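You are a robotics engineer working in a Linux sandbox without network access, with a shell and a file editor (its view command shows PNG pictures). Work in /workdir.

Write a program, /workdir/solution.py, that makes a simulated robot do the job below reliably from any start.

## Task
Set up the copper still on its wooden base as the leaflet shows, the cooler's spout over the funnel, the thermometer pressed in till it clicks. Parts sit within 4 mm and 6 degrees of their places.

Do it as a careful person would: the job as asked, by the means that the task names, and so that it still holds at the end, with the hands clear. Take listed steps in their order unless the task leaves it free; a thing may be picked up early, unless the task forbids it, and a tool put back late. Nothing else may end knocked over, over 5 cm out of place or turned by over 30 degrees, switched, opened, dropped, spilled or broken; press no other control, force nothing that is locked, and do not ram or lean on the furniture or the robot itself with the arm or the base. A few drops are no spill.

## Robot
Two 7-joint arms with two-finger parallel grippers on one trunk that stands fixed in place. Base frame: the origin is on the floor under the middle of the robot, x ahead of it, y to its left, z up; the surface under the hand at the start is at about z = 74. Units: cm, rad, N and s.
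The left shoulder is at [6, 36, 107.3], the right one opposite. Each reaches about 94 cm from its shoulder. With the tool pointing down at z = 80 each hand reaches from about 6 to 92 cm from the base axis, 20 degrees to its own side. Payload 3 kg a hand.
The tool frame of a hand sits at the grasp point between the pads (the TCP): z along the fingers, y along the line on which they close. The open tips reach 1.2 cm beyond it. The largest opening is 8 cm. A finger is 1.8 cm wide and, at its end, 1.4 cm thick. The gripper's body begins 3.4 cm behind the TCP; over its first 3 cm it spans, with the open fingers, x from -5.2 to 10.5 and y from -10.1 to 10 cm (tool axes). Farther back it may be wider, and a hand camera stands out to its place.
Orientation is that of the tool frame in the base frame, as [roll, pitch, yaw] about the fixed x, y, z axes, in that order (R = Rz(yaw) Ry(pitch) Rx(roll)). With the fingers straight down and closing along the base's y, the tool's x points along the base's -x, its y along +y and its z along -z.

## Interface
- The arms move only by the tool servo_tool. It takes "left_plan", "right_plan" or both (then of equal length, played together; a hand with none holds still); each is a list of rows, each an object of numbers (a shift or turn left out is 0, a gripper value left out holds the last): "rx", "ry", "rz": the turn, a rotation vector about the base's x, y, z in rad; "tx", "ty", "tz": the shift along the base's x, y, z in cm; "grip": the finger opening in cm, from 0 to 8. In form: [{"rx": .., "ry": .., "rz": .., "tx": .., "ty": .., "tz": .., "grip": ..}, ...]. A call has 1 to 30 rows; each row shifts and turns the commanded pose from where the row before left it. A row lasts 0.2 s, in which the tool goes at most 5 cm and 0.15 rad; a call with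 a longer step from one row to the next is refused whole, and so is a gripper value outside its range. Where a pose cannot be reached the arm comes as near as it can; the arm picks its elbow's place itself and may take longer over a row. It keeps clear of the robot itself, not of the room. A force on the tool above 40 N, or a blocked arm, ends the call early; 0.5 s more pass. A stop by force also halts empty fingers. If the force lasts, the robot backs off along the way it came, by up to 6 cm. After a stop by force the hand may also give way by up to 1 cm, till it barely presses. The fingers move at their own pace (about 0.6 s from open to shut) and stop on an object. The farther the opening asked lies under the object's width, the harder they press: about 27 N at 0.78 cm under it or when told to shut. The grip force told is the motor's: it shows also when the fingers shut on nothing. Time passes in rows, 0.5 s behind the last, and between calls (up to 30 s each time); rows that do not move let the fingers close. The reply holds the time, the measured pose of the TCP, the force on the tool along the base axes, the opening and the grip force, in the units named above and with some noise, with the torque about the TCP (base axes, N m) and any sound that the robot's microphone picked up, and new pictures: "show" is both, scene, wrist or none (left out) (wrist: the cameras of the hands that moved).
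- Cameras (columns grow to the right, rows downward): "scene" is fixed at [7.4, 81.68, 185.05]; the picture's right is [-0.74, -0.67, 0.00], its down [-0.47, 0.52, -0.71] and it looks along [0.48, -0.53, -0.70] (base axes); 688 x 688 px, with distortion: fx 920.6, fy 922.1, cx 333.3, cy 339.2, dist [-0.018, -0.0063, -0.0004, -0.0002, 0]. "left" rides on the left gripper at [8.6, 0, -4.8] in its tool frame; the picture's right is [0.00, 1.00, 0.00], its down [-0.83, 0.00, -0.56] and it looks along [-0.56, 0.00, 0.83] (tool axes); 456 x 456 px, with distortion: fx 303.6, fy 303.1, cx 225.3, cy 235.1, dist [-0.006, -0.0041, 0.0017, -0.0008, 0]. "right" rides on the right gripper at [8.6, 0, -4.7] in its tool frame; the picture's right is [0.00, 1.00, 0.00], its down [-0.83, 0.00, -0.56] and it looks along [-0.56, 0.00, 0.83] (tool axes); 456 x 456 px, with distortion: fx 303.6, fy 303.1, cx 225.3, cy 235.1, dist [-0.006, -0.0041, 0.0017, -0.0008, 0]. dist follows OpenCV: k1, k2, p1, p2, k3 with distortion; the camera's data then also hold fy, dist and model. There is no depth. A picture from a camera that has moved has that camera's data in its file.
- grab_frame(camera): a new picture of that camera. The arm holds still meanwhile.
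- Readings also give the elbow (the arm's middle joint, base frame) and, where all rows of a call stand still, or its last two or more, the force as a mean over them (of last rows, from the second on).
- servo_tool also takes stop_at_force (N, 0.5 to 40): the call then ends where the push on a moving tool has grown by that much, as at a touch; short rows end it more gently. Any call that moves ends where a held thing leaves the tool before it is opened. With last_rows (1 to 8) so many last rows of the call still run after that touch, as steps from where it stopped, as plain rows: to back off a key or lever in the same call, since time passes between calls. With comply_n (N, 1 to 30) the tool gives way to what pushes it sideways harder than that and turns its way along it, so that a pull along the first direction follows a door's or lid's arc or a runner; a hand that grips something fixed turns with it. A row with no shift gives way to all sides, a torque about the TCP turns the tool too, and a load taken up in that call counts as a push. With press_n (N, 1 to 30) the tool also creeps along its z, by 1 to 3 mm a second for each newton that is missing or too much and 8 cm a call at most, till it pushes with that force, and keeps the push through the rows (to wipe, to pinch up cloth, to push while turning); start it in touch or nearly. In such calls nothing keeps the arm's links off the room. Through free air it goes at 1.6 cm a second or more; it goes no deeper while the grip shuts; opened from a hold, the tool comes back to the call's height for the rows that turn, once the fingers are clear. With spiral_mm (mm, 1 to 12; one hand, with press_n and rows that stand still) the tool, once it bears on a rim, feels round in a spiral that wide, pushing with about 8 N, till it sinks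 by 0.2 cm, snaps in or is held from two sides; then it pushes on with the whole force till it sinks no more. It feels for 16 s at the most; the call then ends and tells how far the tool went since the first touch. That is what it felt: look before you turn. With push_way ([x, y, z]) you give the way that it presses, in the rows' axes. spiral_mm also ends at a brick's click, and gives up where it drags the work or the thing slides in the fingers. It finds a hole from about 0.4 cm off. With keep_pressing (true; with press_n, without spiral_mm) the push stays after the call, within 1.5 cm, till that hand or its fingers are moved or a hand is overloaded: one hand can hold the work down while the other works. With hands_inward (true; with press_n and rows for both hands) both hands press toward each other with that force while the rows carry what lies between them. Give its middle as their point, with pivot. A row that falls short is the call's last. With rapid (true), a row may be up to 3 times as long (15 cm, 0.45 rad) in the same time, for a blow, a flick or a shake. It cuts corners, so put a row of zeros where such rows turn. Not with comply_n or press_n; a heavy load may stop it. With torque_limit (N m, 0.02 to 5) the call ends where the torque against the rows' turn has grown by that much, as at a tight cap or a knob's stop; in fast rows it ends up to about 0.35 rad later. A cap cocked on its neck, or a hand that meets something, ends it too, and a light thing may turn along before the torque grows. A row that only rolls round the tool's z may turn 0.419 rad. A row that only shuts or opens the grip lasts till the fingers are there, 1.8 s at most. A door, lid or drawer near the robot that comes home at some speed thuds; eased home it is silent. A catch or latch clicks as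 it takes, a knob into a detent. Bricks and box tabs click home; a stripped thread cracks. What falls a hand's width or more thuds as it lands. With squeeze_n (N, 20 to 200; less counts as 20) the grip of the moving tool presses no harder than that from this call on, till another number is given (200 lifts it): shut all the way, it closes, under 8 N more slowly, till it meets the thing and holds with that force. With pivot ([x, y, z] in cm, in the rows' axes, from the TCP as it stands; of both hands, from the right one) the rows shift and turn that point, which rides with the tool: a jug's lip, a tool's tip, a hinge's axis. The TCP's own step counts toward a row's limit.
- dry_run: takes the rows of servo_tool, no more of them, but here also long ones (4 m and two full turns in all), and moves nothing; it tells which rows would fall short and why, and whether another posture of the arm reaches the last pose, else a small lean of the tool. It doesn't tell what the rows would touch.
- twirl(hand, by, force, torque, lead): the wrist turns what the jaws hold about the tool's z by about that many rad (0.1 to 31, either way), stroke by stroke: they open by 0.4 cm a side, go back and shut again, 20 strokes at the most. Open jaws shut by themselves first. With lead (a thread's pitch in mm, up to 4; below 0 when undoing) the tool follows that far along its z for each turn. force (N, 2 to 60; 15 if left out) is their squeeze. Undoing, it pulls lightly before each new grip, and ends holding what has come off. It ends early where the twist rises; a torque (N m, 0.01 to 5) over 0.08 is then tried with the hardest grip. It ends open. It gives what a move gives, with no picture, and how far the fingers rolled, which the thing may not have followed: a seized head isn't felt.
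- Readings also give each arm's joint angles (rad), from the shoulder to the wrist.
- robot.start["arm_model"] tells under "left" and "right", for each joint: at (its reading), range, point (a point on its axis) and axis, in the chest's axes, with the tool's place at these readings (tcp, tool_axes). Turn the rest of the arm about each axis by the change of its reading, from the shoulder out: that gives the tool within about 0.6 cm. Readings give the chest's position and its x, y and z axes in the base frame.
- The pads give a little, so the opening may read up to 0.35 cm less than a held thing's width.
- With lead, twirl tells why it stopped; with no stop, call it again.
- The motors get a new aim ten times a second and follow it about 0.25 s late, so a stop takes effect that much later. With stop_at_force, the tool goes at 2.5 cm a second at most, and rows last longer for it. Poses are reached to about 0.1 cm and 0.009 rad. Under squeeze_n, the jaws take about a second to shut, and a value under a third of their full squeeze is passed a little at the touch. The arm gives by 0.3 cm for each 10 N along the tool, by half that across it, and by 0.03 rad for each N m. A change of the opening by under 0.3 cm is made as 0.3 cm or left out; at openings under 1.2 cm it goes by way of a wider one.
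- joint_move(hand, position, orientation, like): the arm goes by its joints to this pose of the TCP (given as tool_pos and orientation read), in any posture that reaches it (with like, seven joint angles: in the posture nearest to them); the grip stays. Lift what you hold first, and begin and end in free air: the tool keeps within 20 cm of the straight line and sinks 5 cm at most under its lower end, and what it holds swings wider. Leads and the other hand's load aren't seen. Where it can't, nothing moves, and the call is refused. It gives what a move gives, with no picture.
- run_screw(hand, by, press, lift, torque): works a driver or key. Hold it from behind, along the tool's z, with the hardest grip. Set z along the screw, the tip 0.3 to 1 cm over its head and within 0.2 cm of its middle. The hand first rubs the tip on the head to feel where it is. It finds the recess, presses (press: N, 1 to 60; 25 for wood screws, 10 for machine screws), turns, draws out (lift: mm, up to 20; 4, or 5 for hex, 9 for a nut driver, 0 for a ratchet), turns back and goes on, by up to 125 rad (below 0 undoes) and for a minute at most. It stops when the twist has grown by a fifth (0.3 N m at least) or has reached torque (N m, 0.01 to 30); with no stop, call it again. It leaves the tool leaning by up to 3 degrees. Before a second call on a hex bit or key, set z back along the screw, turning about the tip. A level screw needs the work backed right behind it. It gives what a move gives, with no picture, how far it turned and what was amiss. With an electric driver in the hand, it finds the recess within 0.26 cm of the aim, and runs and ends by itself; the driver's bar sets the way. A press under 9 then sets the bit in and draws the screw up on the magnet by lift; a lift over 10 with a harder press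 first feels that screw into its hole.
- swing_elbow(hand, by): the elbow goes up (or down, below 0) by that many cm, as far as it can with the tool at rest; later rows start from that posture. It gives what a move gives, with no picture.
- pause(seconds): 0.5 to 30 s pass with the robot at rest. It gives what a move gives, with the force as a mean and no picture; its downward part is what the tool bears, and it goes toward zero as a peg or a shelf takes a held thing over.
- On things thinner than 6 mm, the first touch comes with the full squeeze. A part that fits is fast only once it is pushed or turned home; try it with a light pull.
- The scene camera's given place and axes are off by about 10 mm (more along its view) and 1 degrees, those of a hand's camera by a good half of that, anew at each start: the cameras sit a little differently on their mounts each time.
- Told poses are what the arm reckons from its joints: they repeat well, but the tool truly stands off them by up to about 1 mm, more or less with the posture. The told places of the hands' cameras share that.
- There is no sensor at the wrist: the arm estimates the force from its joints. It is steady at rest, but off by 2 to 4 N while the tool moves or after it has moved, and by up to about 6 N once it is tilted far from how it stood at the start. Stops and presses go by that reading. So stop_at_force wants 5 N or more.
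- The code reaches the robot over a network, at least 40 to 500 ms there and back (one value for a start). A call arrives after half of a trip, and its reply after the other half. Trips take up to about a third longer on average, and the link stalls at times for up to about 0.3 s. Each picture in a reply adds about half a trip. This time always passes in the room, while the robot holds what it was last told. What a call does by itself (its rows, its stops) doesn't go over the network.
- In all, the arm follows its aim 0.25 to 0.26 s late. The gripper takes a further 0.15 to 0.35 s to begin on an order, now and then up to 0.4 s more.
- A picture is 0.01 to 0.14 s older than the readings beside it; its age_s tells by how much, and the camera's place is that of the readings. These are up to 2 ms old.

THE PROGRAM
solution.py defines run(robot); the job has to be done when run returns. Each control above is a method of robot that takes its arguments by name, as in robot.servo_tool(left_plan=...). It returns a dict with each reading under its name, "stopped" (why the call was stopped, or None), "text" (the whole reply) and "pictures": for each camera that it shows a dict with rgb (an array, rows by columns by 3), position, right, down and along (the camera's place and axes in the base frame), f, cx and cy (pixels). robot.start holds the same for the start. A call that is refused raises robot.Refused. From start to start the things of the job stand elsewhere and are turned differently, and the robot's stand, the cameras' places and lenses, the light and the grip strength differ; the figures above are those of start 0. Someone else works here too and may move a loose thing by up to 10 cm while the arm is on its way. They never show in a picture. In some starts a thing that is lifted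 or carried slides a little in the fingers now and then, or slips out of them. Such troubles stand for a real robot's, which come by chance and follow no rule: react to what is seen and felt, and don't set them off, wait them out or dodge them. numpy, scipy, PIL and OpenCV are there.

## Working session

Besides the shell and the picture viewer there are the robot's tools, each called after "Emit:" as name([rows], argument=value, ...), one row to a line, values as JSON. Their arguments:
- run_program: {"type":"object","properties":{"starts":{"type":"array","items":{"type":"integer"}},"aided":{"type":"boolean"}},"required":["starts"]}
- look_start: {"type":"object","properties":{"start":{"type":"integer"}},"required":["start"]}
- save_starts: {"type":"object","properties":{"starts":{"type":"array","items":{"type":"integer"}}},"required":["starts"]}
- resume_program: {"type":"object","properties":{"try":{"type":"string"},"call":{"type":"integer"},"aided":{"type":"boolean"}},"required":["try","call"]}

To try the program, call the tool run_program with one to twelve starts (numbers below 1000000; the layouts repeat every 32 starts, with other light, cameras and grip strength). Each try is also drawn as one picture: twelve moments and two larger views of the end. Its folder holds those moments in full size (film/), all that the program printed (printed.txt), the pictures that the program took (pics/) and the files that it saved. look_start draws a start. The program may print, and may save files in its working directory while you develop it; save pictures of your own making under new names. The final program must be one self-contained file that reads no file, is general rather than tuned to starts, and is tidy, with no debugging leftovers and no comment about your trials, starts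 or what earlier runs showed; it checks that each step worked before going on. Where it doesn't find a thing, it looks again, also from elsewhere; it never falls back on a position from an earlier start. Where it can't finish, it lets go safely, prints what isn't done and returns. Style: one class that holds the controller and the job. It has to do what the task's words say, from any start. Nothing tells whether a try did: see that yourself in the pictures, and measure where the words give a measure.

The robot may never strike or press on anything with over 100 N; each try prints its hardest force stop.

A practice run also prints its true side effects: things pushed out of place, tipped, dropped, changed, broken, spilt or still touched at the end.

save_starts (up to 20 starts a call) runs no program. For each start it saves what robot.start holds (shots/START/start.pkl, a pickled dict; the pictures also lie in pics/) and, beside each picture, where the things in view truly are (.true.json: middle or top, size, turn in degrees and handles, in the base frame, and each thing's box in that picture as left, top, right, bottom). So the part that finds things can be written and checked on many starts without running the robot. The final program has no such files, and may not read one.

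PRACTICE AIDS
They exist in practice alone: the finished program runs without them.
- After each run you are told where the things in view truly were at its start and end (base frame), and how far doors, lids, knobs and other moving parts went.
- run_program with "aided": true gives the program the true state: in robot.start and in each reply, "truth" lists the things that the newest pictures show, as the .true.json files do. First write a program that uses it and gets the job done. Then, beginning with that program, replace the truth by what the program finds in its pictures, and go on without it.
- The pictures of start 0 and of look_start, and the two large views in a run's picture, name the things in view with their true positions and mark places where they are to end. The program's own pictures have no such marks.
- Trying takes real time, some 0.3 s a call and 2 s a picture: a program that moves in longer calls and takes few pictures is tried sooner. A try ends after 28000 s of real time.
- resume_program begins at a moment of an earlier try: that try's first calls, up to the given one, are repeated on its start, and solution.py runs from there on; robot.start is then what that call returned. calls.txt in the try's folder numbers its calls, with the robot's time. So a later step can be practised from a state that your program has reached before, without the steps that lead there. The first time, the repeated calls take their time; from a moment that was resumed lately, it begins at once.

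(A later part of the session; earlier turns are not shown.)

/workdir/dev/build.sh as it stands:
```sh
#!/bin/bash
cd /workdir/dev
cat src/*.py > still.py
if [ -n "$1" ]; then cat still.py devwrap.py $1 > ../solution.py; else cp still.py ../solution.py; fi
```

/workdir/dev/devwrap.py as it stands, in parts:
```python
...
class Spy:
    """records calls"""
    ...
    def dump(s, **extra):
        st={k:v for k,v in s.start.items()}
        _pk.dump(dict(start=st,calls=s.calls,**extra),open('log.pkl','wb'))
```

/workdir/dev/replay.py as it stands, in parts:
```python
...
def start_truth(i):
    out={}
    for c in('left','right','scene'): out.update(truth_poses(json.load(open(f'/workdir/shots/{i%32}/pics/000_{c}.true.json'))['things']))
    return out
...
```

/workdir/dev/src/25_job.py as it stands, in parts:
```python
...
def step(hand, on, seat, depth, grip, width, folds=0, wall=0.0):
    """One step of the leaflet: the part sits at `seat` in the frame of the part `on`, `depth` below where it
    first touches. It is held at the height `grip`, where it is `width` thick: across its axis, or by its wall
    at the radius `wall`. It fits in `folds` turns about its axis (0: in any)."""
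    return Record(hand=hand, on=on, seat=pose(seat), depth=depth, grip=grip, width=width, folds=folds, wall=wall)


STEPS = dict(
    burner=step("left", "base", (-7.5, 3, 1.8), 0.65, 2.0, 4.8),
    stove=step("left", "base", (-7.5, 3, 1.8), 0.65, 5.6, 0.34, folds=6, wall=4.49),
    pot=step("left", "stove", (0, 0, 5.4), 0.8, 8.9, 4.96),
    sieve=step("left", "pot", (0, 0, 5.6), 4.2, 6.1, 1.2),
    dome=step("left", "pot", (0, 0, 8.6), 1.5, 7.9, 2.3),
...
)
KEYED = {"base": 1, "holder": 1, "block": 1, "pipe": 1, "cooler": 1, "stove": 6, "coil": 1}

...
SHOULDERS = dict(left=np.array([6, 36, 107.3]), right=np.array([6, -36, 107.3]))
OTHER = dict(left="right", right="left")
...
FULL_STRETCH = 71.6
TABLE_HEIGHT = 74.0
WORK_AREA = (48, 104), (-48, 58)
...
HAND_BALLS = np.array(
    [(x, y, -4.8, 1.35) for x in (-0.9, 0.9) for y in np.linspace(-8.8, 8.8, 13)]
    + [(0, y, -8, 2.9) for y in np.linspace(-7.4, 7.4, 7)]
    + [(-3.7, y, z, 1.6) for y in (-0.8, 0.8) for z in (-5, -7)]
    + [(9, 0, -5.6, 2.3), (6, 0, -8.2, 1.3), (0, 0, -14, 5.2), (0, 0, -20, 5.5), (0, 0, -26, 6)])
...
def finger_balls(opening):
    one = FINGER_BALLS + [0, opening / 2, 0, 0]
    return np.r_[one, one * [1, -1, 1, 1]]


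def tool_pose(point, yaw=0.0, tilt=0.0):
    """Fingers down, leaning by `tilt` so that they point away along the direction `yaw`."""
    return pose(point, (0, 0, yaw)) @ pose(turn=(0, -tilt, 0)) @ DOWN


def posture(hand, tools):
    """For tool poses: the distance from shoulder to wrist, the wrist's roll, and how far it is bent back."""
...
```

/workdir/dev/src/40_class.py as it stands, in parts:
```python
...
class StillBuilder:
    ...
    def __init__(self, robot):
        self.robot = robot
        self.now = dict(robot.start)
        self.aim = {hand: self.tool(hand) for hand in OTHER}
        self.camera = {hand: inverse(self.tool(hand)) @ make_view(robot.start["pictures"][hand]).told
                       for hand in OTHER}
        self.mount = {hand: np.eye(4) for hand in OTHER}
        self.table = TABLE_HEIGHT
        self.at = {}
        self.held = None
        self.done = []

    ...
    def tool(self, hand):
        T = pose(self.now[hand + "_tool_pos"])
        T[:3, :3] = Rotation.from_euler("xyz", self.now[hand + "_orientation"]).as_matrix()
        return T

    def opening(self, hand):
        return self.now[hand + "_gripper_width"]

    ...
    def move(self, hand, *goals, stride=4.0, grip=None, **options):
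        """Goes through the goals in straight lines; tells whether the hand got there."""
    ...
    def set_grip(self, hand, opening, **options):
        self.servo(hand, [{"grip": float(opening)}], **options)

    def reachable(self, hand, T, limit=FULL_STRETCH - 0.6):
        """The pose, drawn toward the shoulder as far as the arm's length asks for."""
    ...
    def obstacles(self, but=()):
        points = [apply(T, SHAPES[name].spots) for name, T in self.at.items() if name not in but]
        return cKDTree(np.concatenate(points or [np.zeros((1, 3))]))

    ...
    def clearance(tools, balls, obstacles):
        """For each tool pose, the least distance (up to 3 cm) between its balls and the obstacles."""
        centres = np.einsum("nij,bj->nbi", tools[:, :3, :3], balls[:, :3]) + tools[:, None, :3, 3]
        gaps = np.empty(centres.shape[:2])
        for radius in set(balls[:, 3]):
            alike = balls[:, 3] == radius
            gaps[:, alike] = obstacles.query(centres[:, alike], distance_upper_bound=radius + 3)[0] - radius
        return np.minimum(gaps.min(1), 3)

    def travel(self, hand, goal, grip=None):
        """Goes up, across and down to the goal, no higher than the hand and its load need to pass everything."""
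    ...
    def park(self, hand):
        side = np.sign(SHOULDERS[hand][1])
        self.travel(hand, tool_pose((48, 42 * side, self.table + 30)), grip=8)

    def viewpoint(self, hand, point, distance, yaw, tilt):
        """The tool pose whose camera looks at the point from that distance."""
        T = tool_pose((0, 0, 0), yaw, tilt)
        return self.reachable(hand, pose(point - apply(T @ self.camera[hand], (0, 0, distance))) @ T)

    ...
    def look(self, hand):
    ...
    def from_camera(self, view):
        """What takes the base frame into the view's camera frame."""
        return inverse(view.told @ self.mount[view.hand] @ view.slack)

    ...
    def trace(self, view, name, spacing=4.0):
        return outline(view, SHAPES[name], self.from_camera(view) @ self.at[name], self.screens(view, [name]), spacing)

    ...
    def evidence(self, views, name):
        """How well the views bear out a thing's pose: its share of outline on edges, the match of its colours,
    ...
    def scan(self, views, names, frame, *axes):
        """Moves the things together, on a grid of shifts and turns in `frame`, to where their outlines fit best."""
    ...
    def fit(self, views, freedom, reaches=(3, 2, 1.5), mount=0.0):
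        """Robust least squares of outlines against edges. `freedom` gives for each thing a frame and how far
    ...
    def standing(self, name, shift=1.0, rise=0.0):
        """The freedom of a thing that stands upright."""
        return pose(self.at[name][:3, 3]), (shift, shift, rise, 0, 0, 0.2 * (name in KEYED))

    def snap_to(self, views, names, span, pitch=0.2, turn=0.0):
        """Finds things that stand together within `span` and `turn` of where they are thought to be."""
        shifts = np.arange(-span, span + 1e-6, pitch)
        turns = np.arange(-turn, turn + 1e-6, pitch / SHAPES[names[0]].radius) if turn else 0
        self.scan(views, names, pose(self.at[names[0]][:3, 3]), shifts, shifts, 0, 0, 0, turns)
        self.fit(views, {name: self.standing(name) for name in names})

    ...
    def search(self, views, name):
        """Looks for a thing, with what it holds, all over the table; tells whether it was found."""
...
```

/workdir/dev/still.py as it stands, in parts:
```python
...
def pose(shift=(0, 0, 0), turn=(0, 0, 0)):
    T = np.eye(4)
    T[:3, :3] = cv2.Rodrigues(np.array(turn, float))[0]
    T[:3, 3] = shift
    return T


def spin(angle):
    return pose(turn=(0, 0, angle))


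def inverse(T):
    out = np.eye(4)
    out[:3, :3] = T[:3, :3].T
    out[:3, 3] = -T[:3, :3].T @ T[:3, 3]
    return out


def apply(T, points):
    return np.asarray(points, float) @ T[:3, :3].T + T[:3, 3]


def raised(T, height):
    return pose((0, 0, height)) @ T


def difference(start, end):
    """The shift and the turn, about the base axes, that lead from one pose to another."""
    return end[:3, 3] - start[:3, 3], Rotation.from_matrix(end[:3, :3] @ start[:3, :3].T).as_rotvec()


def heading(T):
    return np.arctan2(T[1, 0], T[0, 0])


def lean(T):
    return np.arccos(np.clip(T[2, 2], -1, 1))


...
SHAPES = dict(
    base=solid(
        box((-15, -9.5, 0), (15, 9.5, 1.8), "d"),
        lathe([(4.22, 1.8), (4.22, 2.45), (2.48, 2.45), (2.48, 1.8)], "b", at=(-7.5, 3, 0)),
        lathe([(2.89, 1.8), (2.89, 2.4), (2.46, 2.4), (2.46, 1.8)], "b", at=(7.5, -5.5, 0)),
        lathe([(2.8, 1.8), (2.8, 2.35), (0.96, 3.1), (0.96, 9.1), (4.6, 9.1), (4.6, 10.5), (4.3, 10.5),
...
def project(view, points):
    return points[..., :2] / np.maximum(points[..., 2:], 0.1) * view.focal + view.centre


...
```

```bash
cd /workdir/dev && cat > src/50_survey.py <<'EOF'

    # ------------------------------------------------------------ getting to know the table

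    def bearing(self, hand, point):
        way = np.asarray(point)[:2] - SHOULDERS[hand][:2]
        return np.arctan2(way[1], way[0])

    def overview(self, hand, x, y, yaw=0.0):
        self.travel(hand, self.viewpoint(hand, np.array([x, y, self.table]), 42, yaw, 0), grip=8)
        return self.look(hand)

    def calibrate(self, hand, first):
        """Finds how the camera sits on its hand from several views of the base; returns those views."""
        views, seen, base = [first], [], self.at["base"]
        middle = apply(base, (0, 1, 3))
        for yaw, tilt in ((-0.6, 0.0), (0.1, 0.45), (0.75, 0.05), (0.0, -0.3)):
            yaw = self.bearing(hand, middle) + yaw * np.sign(SHOULDERS[hand][1])
            self.travel(hand, self.viewpoint(hand, middle, 30, yaw, tilt))
            views.append(self.look(hand))
        for view in views:
            self.at["base"], span = base, np.arange(-3, 3.1, 0.3)
            self.scan([view], ["base"], base, span, span, np.arange(-1.8, 1.9, 0.6), 0, 0, (-0.03, 0, 0.03))
            self.fit([view], {"base": (base, (1, 1, 1, 0.02, 0.02, 0.05))}, reaches=(5, 3, 2))
            if self.evidence([view], "base").edges > 0.45:
                points = self.trace(view, "base", spacing=40).points
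                seen.append((view, points, project(view, apply(self.from_camera(view) @ self.at["base"], points))))

        def unpack(x):
            return pose(x[:3], x[3:6]), pose((*x[6:8], 0)) @ base @ spin(x[8])

        def errors(x):
            mount, T = unpack(x)
            return np.concatenate([(project(view, apply(inverse(view.told @ mount) @ T, points)) - pixels).ravel()
                                   for view, points, pixels in seen] + [x[:3], 50 * x[3:6]])

        self.at["base"] = base
        if len(seen) < 4:
            return []
        self.mount[hand], self.at["base"] = unpack(least_squares(errors, np.zeros(9), loss="soft_l1").x)
        views = [view for view, _, _ in seen]
        self.fit(views, {"base": self.standing("base")}, reaches=(3, 2, 1.5, 1.5), mount=0.3)
        return views if min(self.evidence([view], "base").edges for view in views) > 0.4 else []

    def survey(self):
        """Calibrates both cameras and finds everything."""
        close, wide = {}, []
        for hand in OTHER:
            self.park(hand)
        for hand, y in (("right", -14), ("left", 22)):
            for shift in (0, 8, -8, 16):
                first = self.overview(hand, 74, y - shift * np.sign(y))
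                known = "base" in self.at and not shift
                close[hand] = (known or self.search([first], "base")) and self.calibrate(hand, first)
                if close[hand]:
                    break
            else:
                raise GiveUp("the base isn't in sight")
            wide += [first, self.overview(hand, 76, y + 14 * np.sign(y))]
            close[hand].append(wide[-1])
            self.park(hand)
        for name in LOOSE:
            self.search(wide, name)
        for hand, views in close.items():
            self.fit(views, {name: self.standing(name, 0.2) for name in self.at}, reaches=(2, 1.5), mount=0.2)
        for name in LOOSE:
            if name not in self.at:
                self.hunt(name)
        far = max(apply(self.at[name], SHAPES[name].spots)[:, 0].max() for name in ("base", "cooler", "coil"))
        y, z = np.mgrid[-45:8:1.0, 0:28:1.0].reshape(2, -1)
        self.leaflet = np.c_[far + 2 + 0.4 * z, self.at["base"][1, 3] + y, self.table + z]

    def hunt(self, name, hand=None):
        """Looks for a thing from ever new places, beginning with the hand's side of the table."""
        for hand in [hand, OTHER[hand]] if hand else OTHER:
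            self.park(OTHER[hand])
            side, views = np.sign(SHOULDERS[hand][1]), []
            for x, y, yaw in ((72, 28, 0), (72, 8, -0.3), (76, 38, 0.4), (82, 20, -0.6), (62, 22, 0.5)):
                views.append(self.overview(hand, x, y * side, yaw * side))
                if len(views) > 1 and self.search(views[-3:], name):
                    return
        raise GiveUp(f"the {name} isn't in sight")
EOF
cat > src/60_work.py <<'EOF'

    # ------------------------------------------------------------ choosing a grip

    def seat(self, name):
        """Where a part is to sit, judged by what it rests on."""
        part = STEPS[name]
        if name == "pipe":
            start, end = apply(self.at["dome"], (0, 0, 8.6)), apply(self.at["coil"], (0, 0, 11.17))
            way = end - start
            return pose((start + end) / 2 - [0, 0, 3.2], (0, 0, np.arctan2(way[1], way[0])))
        return pose(apply(self.at[part.on], part.seat), (0, 0, heading(self.at["base"])))

    def strain(self, hand, tools, rise):
        """What it costs the arm to take these tool poses and to go up from them; 100 and more if it can't."""
        cost = 0
        for height in (0, rise):
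            stretch, roll, bend = posture(hand, raised(tools, height))
            cost = cost + (np.maximum(stretch - 66, 0) / 5) ** 2 + 0.4 * roll ** 2 + 20 * np.maximum(bend - 0.2, 0) ** 2
            cost = cost + 100 * ((stretch > FULL_STRETCH - 0.4) | (np.abs(roll) > 2) | (bend > 0.5))
        return cost / 2

    def crowding(self, name, T, tools):
        """What it costs to come so near other things with the fingers open round a part that stands at T."""
        balls = np.r_[HAND_BALLS, finger_balls(min(STEPS[name].width + GAPE, 8))]
        others, own = self.obstacles(but=[name]), cKDTree(apply(T, SHAPES[name].spots))
        gap = np.minimum(self.clearance(tools, HAND_BALLS, own) + 0.5, self.clearance(tools, balls, others))
        gap = np.minimum(gap, self.clearance(raised(tools, 3.5), balls, others))
        return 4 * np.maximum(1.6 - gap, 0) ** 2 + 100 * (gap < 0.15)

    def plan(self, name):
        """The hand, its pose in the part's frame, and the part's turn on its seat that suit both ends best."""
        part, plans = STEPS[name], []
        grips, awkward = grips_for(name)
        count = grips.shape[1]
        ends = self.at[name], self.seat(name)
        tools = [T @ grips.reshape(-1, 4, 4) for T in ends]
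        crowded = [self.crowding(name, T, poses) for T, poses in zip(ends, tools)]
        shifts = np.arange(0, count, count // part.folds if part.folds else 1)
        onward = (np.arange(count)[:, None] + shifts) % count
        for hand in OTHER:
            take, leave = ((self.strain(hand, poses, rise) + near).reshape(-1, count)
                           for poses, near, rise in zip(tools, crowded, (5, part.depth + 2)))
            cost = (awkward[:, None] + take)[..., None] + leave[:, onward] + 1.5 * (hand != part.hand)
            kind, turn, shift = np.unravel_index(cost.argmin(), cost.shape)
            plans.append(Record(hand=hand, cost=cost.min(), grip=grips[kind, turn],
                                turn=2 * np.pi * shifts[shift] / count))
        best = min(plans, key=lambda plan: plan.cost)
        if best.cost > 50:
            raise GiveUp(f"there is no way to grip the {name}")
        return best

    # ------------------------------------------------------------ taking a part and setting it down

    def confirm(self, view, name, span):
        """Fits a standing thing anew; tells whether the view bears it out."""
        self.snap_to([view], [name], span, pitch=0.15, turn=0.06 * (name in ("pipe", "cooler", "base")))
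        return self.evidence([view], name).edges > 0.4

    def feel_grip(self, views, also=()):
        """Measures how the held part sits in the fingers, and where the things near it are."""
        held = self.held
        freedom = {name: self.standing(name, 0.15) for name in also}
        freedom[held.name] = self.tool(held.hand), (0.2, 0.05, 0.1, 0.02, 0.04, 0.02)
        self.fit(views, freedom)
        held.grip = inverse(self.tool(held.hand)) @ self.at[held.name]
        return self.evidence(views, held.name).edges > 0.35

    def pick(self, name):
        """Takes the part up; tells whether it is in the hand."""
        part, plan = STEPS[name], self.plan(name)
        hand = plan.hand
        self.park(OTHER[hand])
        before = raised(self.at[name] @ plan.grip @ pose((0, 0, -5)), 4)
        self.travel(hand, self.reachable(hand, before), grip=8)
        if not self.confirm(self.look(hand), name, span=1.0):
            return False
        goal = self.at[name] @ plan.grip
        self.move(hand, raised(goal, 3.5), grip=min(part.width + GAPE, 8))
        self.move(hand, goal, stride=1.0, stop_at_force=8)
        if not self.confirm(self.look(hand), name, span=0.3):
            return False
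        self.move(hand, self.at[name] @ plan.grip)
        self.set_grip(hand, 0)
        self.held = Record(name=name, hand=hand, turn=plan.turn, grip=inverse(self.tool(hand)) @ self.at[name])
        self.move(hand, raised(self.aim[hand], 3), stride=1.0)
        return self.feel_grip([self.look(hand)])

    def over_seat(self, height):
        """The tool pose that holds the part this high over its seat."""
        held = self.held
        return raised(self.seat(held.name) @ spin(held.turn), height) @ inverse(held.grip)

    def put(self, name):
        """Sets the held part on its seat; tells whether it sits."""
        part, hand = STEPS[name], self.held.hand
        self.travel(hand, self.over_seat(part.depth + 2))
        for gap in (0.8, 0.4):
            self.feel_grip([self.look(hand)], also=[part.on])
            self.move(hand, self.over_seat(part.depth + gap))
        self.move(hand, self.over_seat(-0.4), stride=0.2, stop_at_force=6)
        self.release()
        return self.confirm(self.look(hand), name, span=0.3)

    def release(self):
        hand, name = self.held.hand, self.held.name
        self.set_grip(hand, min(STEPS[name].width + GAPE, 8))
        self.held = None
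        self.at[name] = pose(self.at[name][:3, 3], (0, 0, heading(self.at[name])))
        clear = raised(self.aim[hand], 3.5)
        self.move(hand, self.reachable(hand, clear), self.reachable(hand, clear @ pose((0, 0, -5))), stride=2.0)
        self.set_grip(hand, 8)

    def run(self):
        try:
            self.survey()
            for name in STEPS:
                if not self.pick(name) or not self.put(name):
                    raise GiveUp(f"the {name} doesn't sit")
                self.done.append(name)
        except GiveUp as reason:
            print(f"Not finished: {reason}. Not in place:", ", ".join(n for n in STEPS if n not in self.done))
        for hand in OTHER:
            self.park(hand)
EOF
python3 - <<'EOF'
s=open('src/25_job.py').read()
s=s.replace("Record(hand=hand, on=on, seat=pose(seat),","Record(hand=hand, on=on, seat=seat,")
s=s.replace('''KEYED = {''','''LOOSE = "pot", "cooler", "stove", "holder", "block", "dome", "coil", "burner", "sieve", "flask"
KEYED = {''')
s=s.replace('''TABLE_HEIGHT = 74.0''','''GAPE = 1.6
TABLE_HEIGHT = 74.0''')
s+='''

def grips_for(name):
    """Tool poses in a part's frame, by kind of grip and by turn about its axis, and how awkward each kind is."""
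    part = STEPS[name]
    if name == "pipe":
        kinds = [(roll, pitch, side) for roll in np.arange(-0.7, 0.71, 0.1) for pitch in np.arange(0, 0.61, 0.1)
                 for side in (0, np.pi)]
        tube_frame = pose((-1, 0, part.grip), (0, 0.115, 0))
        grips = [[tube_frame @ pose(turn=(roll, 0, 0)) @ tool_pose((0, 0, 0), side, pitch)] for roll, pitch, side in kinds]
        return np.array(grips), np.array([2 * roll ** 2 + 2 * pitch ** 2 for roll, pitch, _ in kinds])
    kinds = [(tilt, side) for tilt in np.arange(0, 1.0, 0.08) for side in {part.wall, -part.wall}]
    grips = [[spin(turn) @ tool_pose((0, side, part.grip), 0, tilt) for turn in np.arange(36) * np.pi / 18]
             for tilt, side in kinds]
    return np.array(grips), np.array([3 * tilt ** 2 for tilt, _ in kinds])


class GiveUp(Exception):
    """The job can't be finished."""
'''
open('src/25_job.py','w').write(s)
s=open('src/40_class.py').read()
s=s.replace('''        self.held = None
        self.done = []''','''        self.leaflet = np.zeros((1, 3))
        self.held = None
        self.done = []''')
s=s.replace("return cKDTree(np.concatenate(points or [np.zeros((1, 3))]))","return cKDTree(np.concatenate([self.leaflet, *points]))")
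s=s.replace('''        return np.minimum(gaps.min(1), 3)''','''        return np.minimum(gaps, centres[..., 2] - balls[:, 3] - TABLE_HEIGHT).min(1).clip(max=3)''')
s=s.replace('''        self.travel(hand, tool_pose((48, 42 * side, self.table + 30)), grip=8)''','''        rest = tool_pose((48, 42 * side, self.table + 30))
        if not np.allclose(self.aim[hand], rest):
            self.travel(hand, rest, grip=8)''')
open('src/40_class.py','w').write(s)
EOF
cat > t_plan.py <<'EOF'
from replay import *
class B(StillBuilder):
    def __init__(s): s.at={}; s.leaflet=np.zeros((1,3)); s.table=74; s.done=[]
for i in eval(sys.argv[1]):
    b=B(); b.at=start_truth(i)
    if len(b.at)<14: print(i,'missing',set(SHAPES)-set(b.at)); continue
    far = max(apply(b.at[name], SHAPES[name].spots)[:, 0].max() for name in ("base", "cooler", "coil"))
    y, z = np.mgrid[-45:8:1.0, 0:28:1.0].reshape(2, -1)
    b.leaflet = np.c_[far + 2 + 0.4 * z, b.at["base"][1, 3] + y, 74 + z]
    out=[];t=time.time()
    for n in STEPS:
        try:
            p=b.plan(n); a=b.at[n]@p.grip; b.at[n]=b.seat(n)@spin(p.turn); c=b.at[n]@p.grip
            az=lambda T:np.degrees(np.arctan2(-T[0,1],T[1,1]))
            out.append(f"{n[:4]} {p.hand[0]} {p.cost:.1f} t{np.degrees(np.arccos(-a[2,2])):.0f} {az(a):.0f}>{az(c):.0f}")
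        except GiveUp as e: out.append(n+' FAIL'); b.at[n]=b.seat(n)
    print(i,f'{time.time()-t:.0f}s',' | '.join(out),flush=True)
EOF
./build.sh; export OMP_NUM_THREADS=1; (python3 t_plan.py "range(0,32,2)" > a.txt &  python3 t_plan.py "range(1,32,2)" > b.txt; wait); cat a.txt b.txt
```

```text
0 3s burn l 12.1 t9 -13>-78 | stov l 0.1 t9 6>2 | pot l 1.2 t28 -4>-18 | siev l 3.7 t9 -0>-18 | dome l 0.2 t14 6>-18 | flas l 0.6 t23 -17>-18 | funn r 3.1 t5 -46>32 | cool r 0.4 t18 29>32 | coil r 1.2 t23 3>42 | pipe r 2.2 t29 89>88 | ther l 2.7 t18 -56>-28
2 3s burn l 11.0 t0 -4>-21 | stov l 0.0 t0 -10>-11 | pot l 2.3 t41 -9>-21 | siev l 3.0 t0 3>-21 | dome l 0.0 t5 5>-21 | flas l 1.2 t23 -25>29 | funn r 2.4 t9 90>29 | cool r 0.2 t5 44>39 | coil r 0.6 t9 5>49 | pipe r 1.6 t24 91>86 | ther l 2.5 t5 -90>-31
4 3s burn l 11.9 t0 -14>-34 | stov l 0.1 t9 5>-14 | pot l 0.5 t18 -1>-14 | siev l 3.0 t9 5>-54 | dome l 0.2 t14 9>-14 | flas l 0.5 t23 -25>-24 | funn r 2.4 t5 87>16 | cool r 0.4 t9 55>36 | coil r 0.6 t14 6>36 | pipe r 1.8 t26 92>73 | ther l 3.7 t14 -23>-44
6 4s burn l 11.5 t0 -20>-19 | stov l 0.1 t5 -7>1 | pot l 0.4 t18 -7>-19 | siev l 2.7 t5 -4>-49 | dome l 0.1 t9 7>-19 | flas l 0.6 t23 -23>-19 | funn r 3.8 t9 -74>31 | cool r 0.9 t23 48>41 | coil r 1.2 t23 11>41 | pipe r 2.2 t29 94>87 | ther l 2.8 t14 -84>-29
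8 3s burn l 12.1 t9 -16>-79 | stov l 0.2 t9 10>-39 | pot l 0.5 t18 -7>-19 | siev l 3.1 t9 5>-59 | dome l 0.2 t14 3>-19 | flas l 0.9 t23 -18>11 | funn r 2.7 t5 94>31 | cool r 0.4 t18 35>31 | coil r 1.2 t18 4>41 | pipe r 2.3 t29 97>87 | ther l 3.1 t14 -96>-29
10 3s burn l 11.5 t0 -5>-23 | stov l 0.1 t5 -8>7 | pot l 0.7 t23 -5>-13 | siev l 2.8 t5 0>-53 | dome l 0.2 t14 3>-13 | flas l 0.8 t23 -17>7 | funn r 2.7 t5 96>27 | cool r 0.4 t14 33>27 | coil r 1.0 t18 1>47 | pipe l 3.5 t30 -60>-94 | ther l 2.9 t14 -94>-33
12 3s burn l 12.0 t9 -13>-78 | stov l 0.1 t9 -12>-38 | pot l 0.9 t28 -8>-18 | siev l 3.1 t9 5>-58 | dome l 0.2 t14 7>-18 | flas l 0.6 t23 -21>-18 | funn r 2.5 t5 91>32 | cool r 0.4 t18 18>12 | coil r 1.2 t18 2>42 | pipe r 2.4 t29 103>88 | ther l 3.1 t14 -79>-28
14 4s burn l 11.0 t0 -13>-17 | stov l 0.0 t0 -10>-7 | pot l 0.1 t9 -7>-17 | siev l 2.7 t5 -1>-67 | dome l 0.0 t5 10>-17 | flas l 0.9 t23 -24>13 | funn r 2.3 t9 80>23 | cool r 0.1 t9 21>13 | coil r 0.8 t14 3>53 | pipe r 1.6 t24 90>90 | ther l 2.8 t5 -90>-27
16 3s burn l 11.8 t0 -13>-21 | stov l 0.1 t9 -19>-31 | pot l 0.4 t18 -9>-21 | siev l 3.0 t9 -2>-61 | dome l 0.2 t14 5>-21 | flas l 0.8 t23 -21>9 | funn r 2.2 t5 56>29 | cool r 0.2 t14 16>9 | coil r 0.9 t18 3>49 | pipe r 2.4 t29 108>85 | ther l 3.6 t14 -54>-31
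18 4s burn l 11.6 t0 -24>-9 | stov l 0.1 t5 11>-39 | pot l 0.6 t23 -2>-19 | siev l 3.5 t5 -1>-19 | dome l 0.1 t9 5>-19 | flas l 0.6 t23 -22>-19 | funn r 2.3 t9 63>21 | cool r 0.7 t23 1>11 | coil r 1.5 t28 1>21 | pipe l 2.5 t23 -87>-82 | ther l 3.4 t14 -47>-19
20 3s burn l 11.0 t0 -8>-22 | stov l 0.0 t0 -9>-2 | pot l 1.6 t32 -4>-22 | siev l 2.6 t5 -1>-62 | dome l 0.2 t14 3>-22 | flas l 0.6 t23 -33>-22 | funn r 2.5 t9 64>28 | cool r 0.2 t9 34>38 | coil r 0.8 t14 7>48 | pipe r 1.2 t29 61>84 | ther l 3.0 t5 -106>-32
22 3s burn l 11.6 t0 -12>-24 | stov l 0.1 t5 -16>-34 | pot l 0.5 t18 -3>-14 | siev l 2.9 t9 6>-54 | dome l 0.2 t9 10>-14 | flas l 1.0 t23 -27>-44 | funn r 2.5 t9 81>26 | cool r 0.4 t18 40>36 | coil r 0.9 t18 2>46 | pipe r 2.4 t29 102>82 | ther l 3.2 t14 -89>-34
24 3s burn l 11.2 t0 -11>-23 | stov l 0.0 t5 -5>-3 | pot l 0.1 t9 -0>-13 | siev l 2.7 t5 -3>-63 | dome l 0.1 t9 6>-13 | flas l 0.6 t23 -24>-23 | funn r 2.7 t5 -57>27 | cool r 0.2 t14 21>7 | coil r 0.9 t18 5>47 | pipe r 1.7 t29 83>83 | ther l 2.5 t9 -67>-33
26 3s burn l 11.1 t0 -19>-20 | stov l 0.0 t0 -1>-0 | pot l 1.8 t32 -6>-20 | siev l 2.5 t5 8>-50 | dome l 0.0 t5 2>-20 | flas l 0.6 t23 -20>-0 | funn r 2.3 t5 87>30 | cool r 0.3 t14 39>30 | coil r 0.9 t14 -2>40 | pipe r 1.1 t29 58>86 | ther l 2.8 t9 -83>-30
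28 2s burn l 12.1 t9 -16>-76 | stov l 0.2 t9 -30>-26 | pot l 0.2 t14 -5>-16 | siev l 3.4 t9 -0>-66 | dome l 0.2 t14 12>-16 | flas l 0.6 t23 -22>-26 | funn r 3.0 t5 108>34 | cool r 0.6 t18 17>4 | coil r 1.4 t23 -2>14 | pipe r 2.2 t29 83>90 | ther l 2.7 t18 -72>-26
30 2s burn l 11.2 t0 -10>-18 | stov l 0.1 t5 -16>-8 | pot l 0.4 t18 -4>-18 | siev l 2.6 t5 -0>-58 | dome l 0.1 t9 3>-18 | flas l 0.6 t23 -23>-28 | funn r 2.7 t9 98>22 | cool r 0.2 t14 31>32 | coil r 0.9 t14 5>42 | pipe r 1.9 t29 97>88 | ther l 2.5 t14 -82>-28
1 3s burn l 11.8 t0 -13>-13 | stov l 0.1 t5 -2>7 | pot l 0.2 t9 -7>-13 | siev l 3.1 t9 5>-63 | dome l 0.2 t14 2>-13 | flas l 0.6 t23 -20>-23 | funn r 2.5 t9 77>27 | cool r 0.6 t23 7>7 | coil r 1.4 t23 0>17 | pipe r 1.8 t35 69>93 | ther l 2.9 t14 -93>-23
3 3s burn l 11.9 t0 -23>-20 | stov l 0.1 t9 -7>-0 | pot l 1.6 t32 -8>-20 | siev l 2.9 t9 7>-50 | dome l 0.2 t14 10>-20 | flas l 1.0 t23 -20>20 | funn r 2.3 t9 73>30 | cool r 0.4 t18 27>10 | coil r 1.2 t23 7>40 | pipe r 2.5 t35 100>86 | ther l 3.6 t14 -97>-30
5 3s burn l 11.6 t0 -6>-14 | stov l 0.1 t9 -10>-24 | pot l 0.9 t28 -1>-14 | siev l 2.7 t9 1>-34 | dome l 0.2 t9 3>-14 | flas l 0.6 t23 -25>-24 | funn r 2.6 t9 68>26 | cool r 0.6 t18 40>36 | coil r 1.2 t23 -0>16 | pipe r 2.0 t29 87>92 | ther l 3.0 t14 -102>-24
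7 3s burn l 11.2 t0 -7>-27 | stov l 0.1 t5 -24>-37 | pot l 0.4 t18 -8>-17 | siev l 2.8 t5 2>-67 | dome l 0.1 t9 9>-17 | flas l 0.6 t23 -31>-17 | funn r 2.4 t9 88>23 | cool r 0.8 t23 39>33 | coil r 0.7 t14 1>43 | pipe r 1.3 t29 76>79 | ther l 2.9 t9 -102>-37
9 3s burn l 11.5 t0 -33>-27 | stov l 0.1 t5 -0>-7 | pot l 0.1 t9 -0>-17 | siev l 2.9 t5 2>-67 | dome l 0.1 t9 9>-17 | flas l 0.6 t23 -33>-17 | funn r 2.8 t5 76>23 | cool r 0.3 t14 45>33 | coil r 0.8 t14 7>43 | pipe r 1.4 t31 75>79 | ther l 2.8 t14 -94>-37
11 3s burn l 11.2 t0 -14>-8 | stov l 0.0 t5 -11>-8 | pot l 0.4 t18 -5>-18 | siev l 2.8 t5 6>-68 | dome l 0.1 t9 8>-18 | flas l 0.6 t23 -22>-18 | funn r 3.7 t9 -81>22 | cool r 0.6 t23 27>42 | coil r 1.4 t23 3>22 | pipe l 2.6 t20 -76>-80 | ther l 2.7 t9 -81>-18
13 3s burn l 11.8 t9 5>-68 | stov l 0.2 t9 10>-38 | pot l 0.2 t14 1>-18 | siev l 3.3 t9 9>-68 | dome l 0.2 t14 10>-18 | flas l 0.6 t23 -22>-18 | funn r 2.4 t9 72>22 | cool r 0.9 t28 29>32 | coil r 1.7 t28 1>22 | pipe l 3.1 t27 -67>-81 | ther l 3.3 t14 -108>-18
15 4s burn l 11.0 t0 -9>-24 | stov l 0.0 t0 -3>-14 | pot l 1.9 t37 -5>-14 | siev l 2.5 t5 9>-54 | dome l 0.3 t18 6>-14 | flas l 1.0 t23 -28>-44 | funn r 2.9 t5 91>26 | cool r 0.2 t9 47>26 | coil r 0.6 t9 -1>46 | pipe r 1.2 t24 75>83 | ther l 2.5 t9 -79>-34
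17 3s burn l 11.1 t0 -8>-17 | stov l 0.0 t5 -7>-17 | pot l 0.9 t28 -3>-17 | siev l 2.7 t5 3>-67 | dome l 0.1 t9 6>-17 | flas l 1.0 t23 -23>-37 | funn r 2.6 t5 79>33 | cool r 0.5 t18 4>3 | coil r 0.9 t14 -0>43 | pipe r 1.1 t29 58>89 | ther l 2.7 t9 -81>-27
19 3s burn l 11.4 t0 -4>-10 | stov l 0.1 t5 -17>-0 | pot l 0.5 t18 2>-20 | siev l 3.2 t5 -0>-80 | dome l 0.1 t9 4>-20 | flas l 0.7 t23 -17>0 | funn r 2.7 t5 101>40 | cool r 0.7 t23 22>20 | coil r 1.5 t28 6>20 | pipe l 2.9 t23 -75>-82 | ther l 2.7 t14 -79>-20
21 3s burn l 11.1 t0 -13>-14 | stov l 0.1 t0 -4>6 | pot l 0.1 t9 -9>-14 | siev l 2.6 t5 4>-54 | dome l 0.1 t5 7>-14 | flas l 1.0 t23 -30>-34 | funn r 3.0 t5 83>36 | cool r 0.4 t18 22>36 | coil r 1.2 t23 -1>16 | pipe r 1.6 t29 75>92 | ther l 2.5 t9 -87>-24
23 3s burn l 12.4 t9 -27>-84 | stov l 0.2 t9 -17>-34 | pot l 0.6 t23 -3>-14 | siev l 3.0 t9 1>-44 | dome l 0.2 t14 13>-14 | flas l 0.6 t23 -21>-14 | funn r 2.4 t9 64>26 | cool r 0.4 t18 9>6 | coil r 1.1 t23 6>46 | pipe r 1.7 t35 71>82 | ther l 3.6 t14 -96>-34
25 3s burn l 12.4 t9 -14>-83 | stov l 0.2 t9 -29>-33 | pot l 0.2 t14 -1>-13 | siev l 3.4 t9 2>-63 | dome l 0.3 t14 8>-13 | flas l 0.6 t23 -34>-23 | funn r 2.7 t9 99>27 | cool r 0.5 t18 29>17 | coil r 1.1 t23 6>47 | pipe r 2.2 t35 86>83 | ther l 2.9 t18 -81>-33
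27 3s burn l 11.0 t0 -11>-21 | stov l 0.0 t0 -10>-1 | pot l 2.3 t41 -13>-21 | siev l 2.5 t5 6>-51 | dome l 0.0 t5 6>-21 | flas l 0.6 t23 -24>-21 | funn r 2.2 t5 76>29 | cool r 1.0 t28 32>29 | coil r 0.6 t9 1>49 | pipe r 1.2 t24 74>86 | ther l 3.1 t5 -34>-31
29 2s burn l 11.1 t0 -6>-9 | stov l 0.0 t0 -4>-29 | pot l 0.5 t18 -4>-19 | siev l 2.6 t5 2>-59 | dome l 0.0 t5 13>-19 | flas l 0.9 t23 -31>11 | funn r 2.5 t9 86>21 | cool r 0.4 t18 1>11 | coil r 1.1 t18 2>21 | pipe r 2.4 t29 101>97 | ther l 2.6 t9 -94>-19
31 2s burn l 11.5 t0 -22>-13 | stov l 0.1 t5 -26>-23 | pot l 0.2 t9 -7>-13 | siev l 2.8 t5 -3>-53 | dome l 0.1 t9 4>-13 | flas l 0.9 t23 -26>17 | funn r 2.6 t5 95>37 | cool r 0.6 t23 30>27 | coil r 1.4 t23 3>17 | pipe r 1.6 t35 62>93 | ther l 2.9 t9 -75>-23
```

```bash
cd /workdir/dev && python3 - <<'EOF'
s=open('src/60_work.py').read()
a=s.index("        balls = np.r_[HAND_BALLS, finger_balls(min("); b=s.index("    def plan(self")
s=s[:a]+'''        fingers, others = finger_balls(min(STEPS[name].width + GAPE, 8)), self.obstacles(but=[name])
        own = cKDTree(apply(T, SHAPES[name].spots))
        cost = 0
        for poses, balls, obstacles, margin in (
                (tools, HAND_BALLS, own, 1.0), (tools, HAND_BALLS, others, 2.0), (tools, fingers, others, 1.0),
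                (raised(tools, 3.5), np.r_[HAND_BALLS, fingers], others, 2.0)):
            gap = self.clearance(poses, balls, obstacles)
            cost = cost + 3 * np.maximum(margin - gap, 0) ** 2 + 100 * (gap < 0.1 * margin)
        return cost

'''+s[b:]
open('src/60_work.py','w').write(s)
s=open('src/25_job.py').read()
s=s.replace('0.65, 2.0, 4.8','0.65, 2.3, 4.8')
open('src/25_job.py','w').write(s)
EOF
cat > x_meas.py <<'EOF'
def fmt(T): return '%s y%.1f l%.1f'%(T[:3,3]-[0,0,74],np.degrees(heading(T)),np.degrees(lean(T)))
class Dev(StillBuilder):
    notes=[]
    def look(s,hand):
        v=super().look(hand); v.call=len(s.robot.calls); s.notes.append((v.call,dict(s.at),dict(s.mount),s.held and s.held.name)); return v
    def note(s,views):
        for v in views: s.notes.append((v.call,dict(s.at),dict(s.mount),s.held and s.held.name))
    def plan(s,name):
        p=super().plan(name); print('==',name,p.hand,'cost %.1f'%p.cost,'call',len(s.robot.calls)); return p
    def confirm(s,view,name,span):
        a=s.at[name]; r=super().confirm(view,name,span); e=s.evidence([view],name); s.note([view])
        print('  confirm',view.call,name,fmt(s.at[name]),'d',s.at[name][:3,3]-a[:3,3],'e%.2f c%.2f n%d'%(e.edges,e.colour,e.count)); return True
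    def feel_grip(s,views,also=()):
        n=s.held.name; a=dict(s.at); r=super().feel_grip(views,also); e=s.evidence(views,n); s.note(views)
        print('  feel',views[0].call,'w%.2f'%s.opening(s.held.hand),'d',s.at[n][:3,3]-a[n][:3,3],np.degrees(difference(a[n],s.at[n])[1]),'e%.2f n%d'%(e.edges,e.count),*[(m,s.at[m][:3,3]-a[m][:3,3]) for m in also]); return True
    def side(s,name):
        o=OTHER[s.held.hand]; sg=np.sign(SHOULDERS[o][1]); p=s.at[name][:3,3]
        for yaw,tilt in((-sg*1.2,0.75),(-sg*0.7,0.3)):
            s.travel(o,s.viewpoint(o,p,26,yaw,tilt)); v=s.look(o); print('  side',v.call)
    def put(s,name):
        part,hand=STEPS[name],s.held.hand
        s.travel(hand,s.over_seat(part.depth+2.5))
        s.side(name)
        for gap in(1.5,0.8):
            s.feel_grip([s.look(hand)],also=[part.on]); s.move(hand,s.over_seat(part.depth+gap))
        f0=np.array(s.now[hand+'_force'])
        s.move(hand,s.over_seat(-1.5),stride=0.2,stop_at_force=6)
        print('  contact',s.at[name][:3,3]-s.seat(name)[:3,3],'F',np.array(s.now[hand+'_force'])-f0,'in',apply(inverse(s.at[part.on]),s.at[name][:3,3]))
        s.look(OTHER[hand]); s.look(hand)
        s.release(); s.look(OTHER[hand])
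        return s.confirm(s.look(hand),name,span=0.3)
def run(robot):
    spy=Spy(robot); b=Dev(spy); t=_tm.process_time()
    try: b.run()
    finally:
        print('cpu',round(_tm.process_time()-t))
        for h in OTHER: print(h,b.mount[h][:3,3],np.degrees(difference(np.eye(4),b.mount[h])[1]))
        spy.dump(mount=b.mount,at=b.at,notes=b.notes)
EOF
./build.sh x_meas.py; OMP_NUM_THREADS=1 python3 t_plan.py "(2,3,13)"
```

```text
2 2s burn l 1.2 t9 -4>-31 | stov l 0.0 t0 -10>-11 | pot l 2.3 t41 -9>-21 | siev l 0.2 t0 3>-21 | dome l 0.0 t5 5>-21 | flas l 2.2 t23 -25>29 | funn r 0.7 t14 70>19 | cool r 0.2 t5 44>39 | coil r 0.1 t9 5>29 | pipe r 1.6 t24 91>86 | ther l 0.3 t5 -20>-21
3 2s burn l 1.5 t14 17>-30 | stov l 0.2 t5 3>10 | pot l 1.6 t32 -8>-20 | siev l 0.5 t14 7>-30 | dome l 0.2 t14 10>-20 | flas l 1.7 t28 -20>30 | funn r 0.4 t14 63>20 | cool r 0.4 t18 27>10 | coil r 0.5 t23 7>20 | pipe r 2.5 t35 100>86 | ther l 0.6 t18 -37>-20
13 2s burn l 1.5 t9 -45>-28 | stov l 0.2 t9 10>-38 | pot l 0.2 t14 1>-18 | siev l 0.5 t14 9>-18 | dome l 0.2 t14 10>-18 | flas l 0.9 t28 -22>-8 | funn r 0.4 t14 62>22 | cool r 0.9 t28 29>32 | coil r 1.0 t28 1>22 | pipe l 3.0 t27 -66>-80 | ther l 0.7 t14 -38>-18
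```

Emit:
run_program(starts=[3])

```text
start 3: the program crashed; ended at 457 s after 313 calls; force stops 2, the hardest at 51 N; side effects: still thermometer is still touched; picture: runs/008_start3/film.png
truly, at the start (base frame, cm): still base middle [78.5, 4.3, 79.2], turned -90.0 degrees; spirit burner middle [60.4, 28.3, 75.9], turned -73.0 degrees; stove ring middle [72.1, 28.9, 77.1], turned -97.0 degrees; copper pot middle [93.6, 28.4, 78.9], turned -78.0 degrees; rosemary sieve middle [60.5, 39.5, 77.4], turned -93.0 degrees; copper dome middle [77.4, 43.0, 78.3], turned -110.0 degrees; small flask middle [59.3, 12.1, 76.3], turned -110.0 degrees; small funnel middle [62.4, -2.0, 77.3], turned -107.0 degrees; copper cooler middle [81.7, -18.7, 78.2], turned -73.0 degrees; copper coil middle [82.7, -31.9, 79.6], turned -63.0 degrees; swan neck pipe middle [67.0, -26.0, 80.2], turned -76.0 degrees; thermometer middle [63.9, 3.2, 77.1], turned -107.0 degrees; pipe holder middle [67.0, -26.0, 77.3], turned -76.0 degrees; drilled block middle [63.2, 0.6, 75.5], turned -107.0 degrees
truly, at the end (base frame, cm): still base middle [78.5, 4.3, 79.2], turned -90.0 degrees; spirit burner middle [81.4, 11.9, 77.9], turned -123.0 degrees; stove ring middle [81.5, 12.0, 79.1], turned -90.0 degrees; copper pot middle [81.5, 12.1, 86.1], turned -98.0 degrees; rosemary sieve middle [82.1, 13.4, 93.1], turned -94.0 degrees; copper dome middle [76.7, 6.4, 79.1], turned -157.0 degrees; small flask middle [73.1, -3.1, 78.3], turned -61.0 degrees; small funnel middle [76.7, -0.2, 77.4], turned 25.0 degrees; copper cooler middle [79.2, -3.3, 87.7], turned -88.0 degrees; copper coil middle [82.2, -5.5, 97.6], turned -44.0 degrees; swan neck pipe middle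 [56.8, 2.2, 76.6], turned -73.0 degrees; thermometer middle [80.6, 6.7, 121.6], turned -95.0 degrees
ow 3: joint 1 at its end (1 is at the shoulder); short by 0.4 cm and 0.0 rad)', 'stops so far': '2, the hardest at 51 N'}
  contact [-1.72 -4.42  6.89] F [-0.5 -1.9 -1.9] in [  5.33 -12.35  13.7 ]
   [call 296] {'heard': 'thud', 'stops so far': '2, the hardest at 51 N'}
   [call 297] {'right hand out of reach, approached as far as the arm can': 'row 1 (row 1: joint 1 at its end (1 is at the shoulder); short by 1.4 cm and 0.0 rad)', 'stops so far': '2, the hardest at 51 N'}
   [call 298] {'stops so far': '2, the hardest at 51 N'}
  confirm 300 pipe [80.21 -0.93 33.91] y-90.9 l0.0 d [0.21 0.28 0.  ] e0.15 c0.07 n354
== thermometer left cost 1.4 call 300
   [call 301] {'stops so far': '2, the hardest at 51 N'}
   [call 302] {'stops so far': '2, the hardest at 51 N'}
  confirm 303 thermometer [63.85  3.09  0.88] y-106.2 l0.0 d [-0.1  -0.06 -0.  ] e0.89 c0.61 n99
   [call 304] {'stops so far': '2, the hardest at 51 N'}
   [call 305] {'stops so far': '2, the hardest at 51 N'}
  confirm 306 thermometer [63.52  3.39  0.88] y-106.2 l0.0 d [-0.34  0.29  0.  ] e0.48 c0.48 n130
   [call 307] {'stops so far': '2, the hardest at 51 N'}
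   [call 308] {'stops so far': '2, the hardest at 51 N'}
   [call 309] {'stops so far': '2, the hardest at 51 N'}
  feel 310 w3.31 d [-0.04 -0.06  0.02] [-0.98  0.48 -0.04] e0.54 n156
   [call 311] {'stops so far': '2, the hardest at 51 N'}
   [call 312] {'stops so far': '2, the hardest at 51 N'}
  side 313
cpu 32
left [-0.38 -0.09 -0.93] [ 0.04 -0.18 -0.06]
right [0.55 0.09 0.06] [ 0.26 -0.17  0.79]
Traceback (most recent call last):
  File "solution.py", line 1029, in run
    try: b.run()
         ~~~~~^^
  File "solution.py", line 966, in run
    if not self.pick(name) or not self.put(name):
                                  ~~~~~~~~^^^^^^
  File "solution.py", line 1018, in put
    s.side(name)
    ~~~~~~^^^^^^
  File "solution.py", line 1014, in side
    s.travel(o,s.viewpoint(o,p,26,yaw,tilt)); v=s.look(o); print('  side',v.call)
    ~~~~~~~~^^^^^^^^^^^^^^^^^^^^^^^^^^^^^^^^
  File "solution.py", line 529, in travel
    goals = [T for T in corners if T is not start and T is not goal] + [goal]
                        ^^^^^^^
UnboundLocalError: cannot access local variable 'corners' where it is not associated with a value
```

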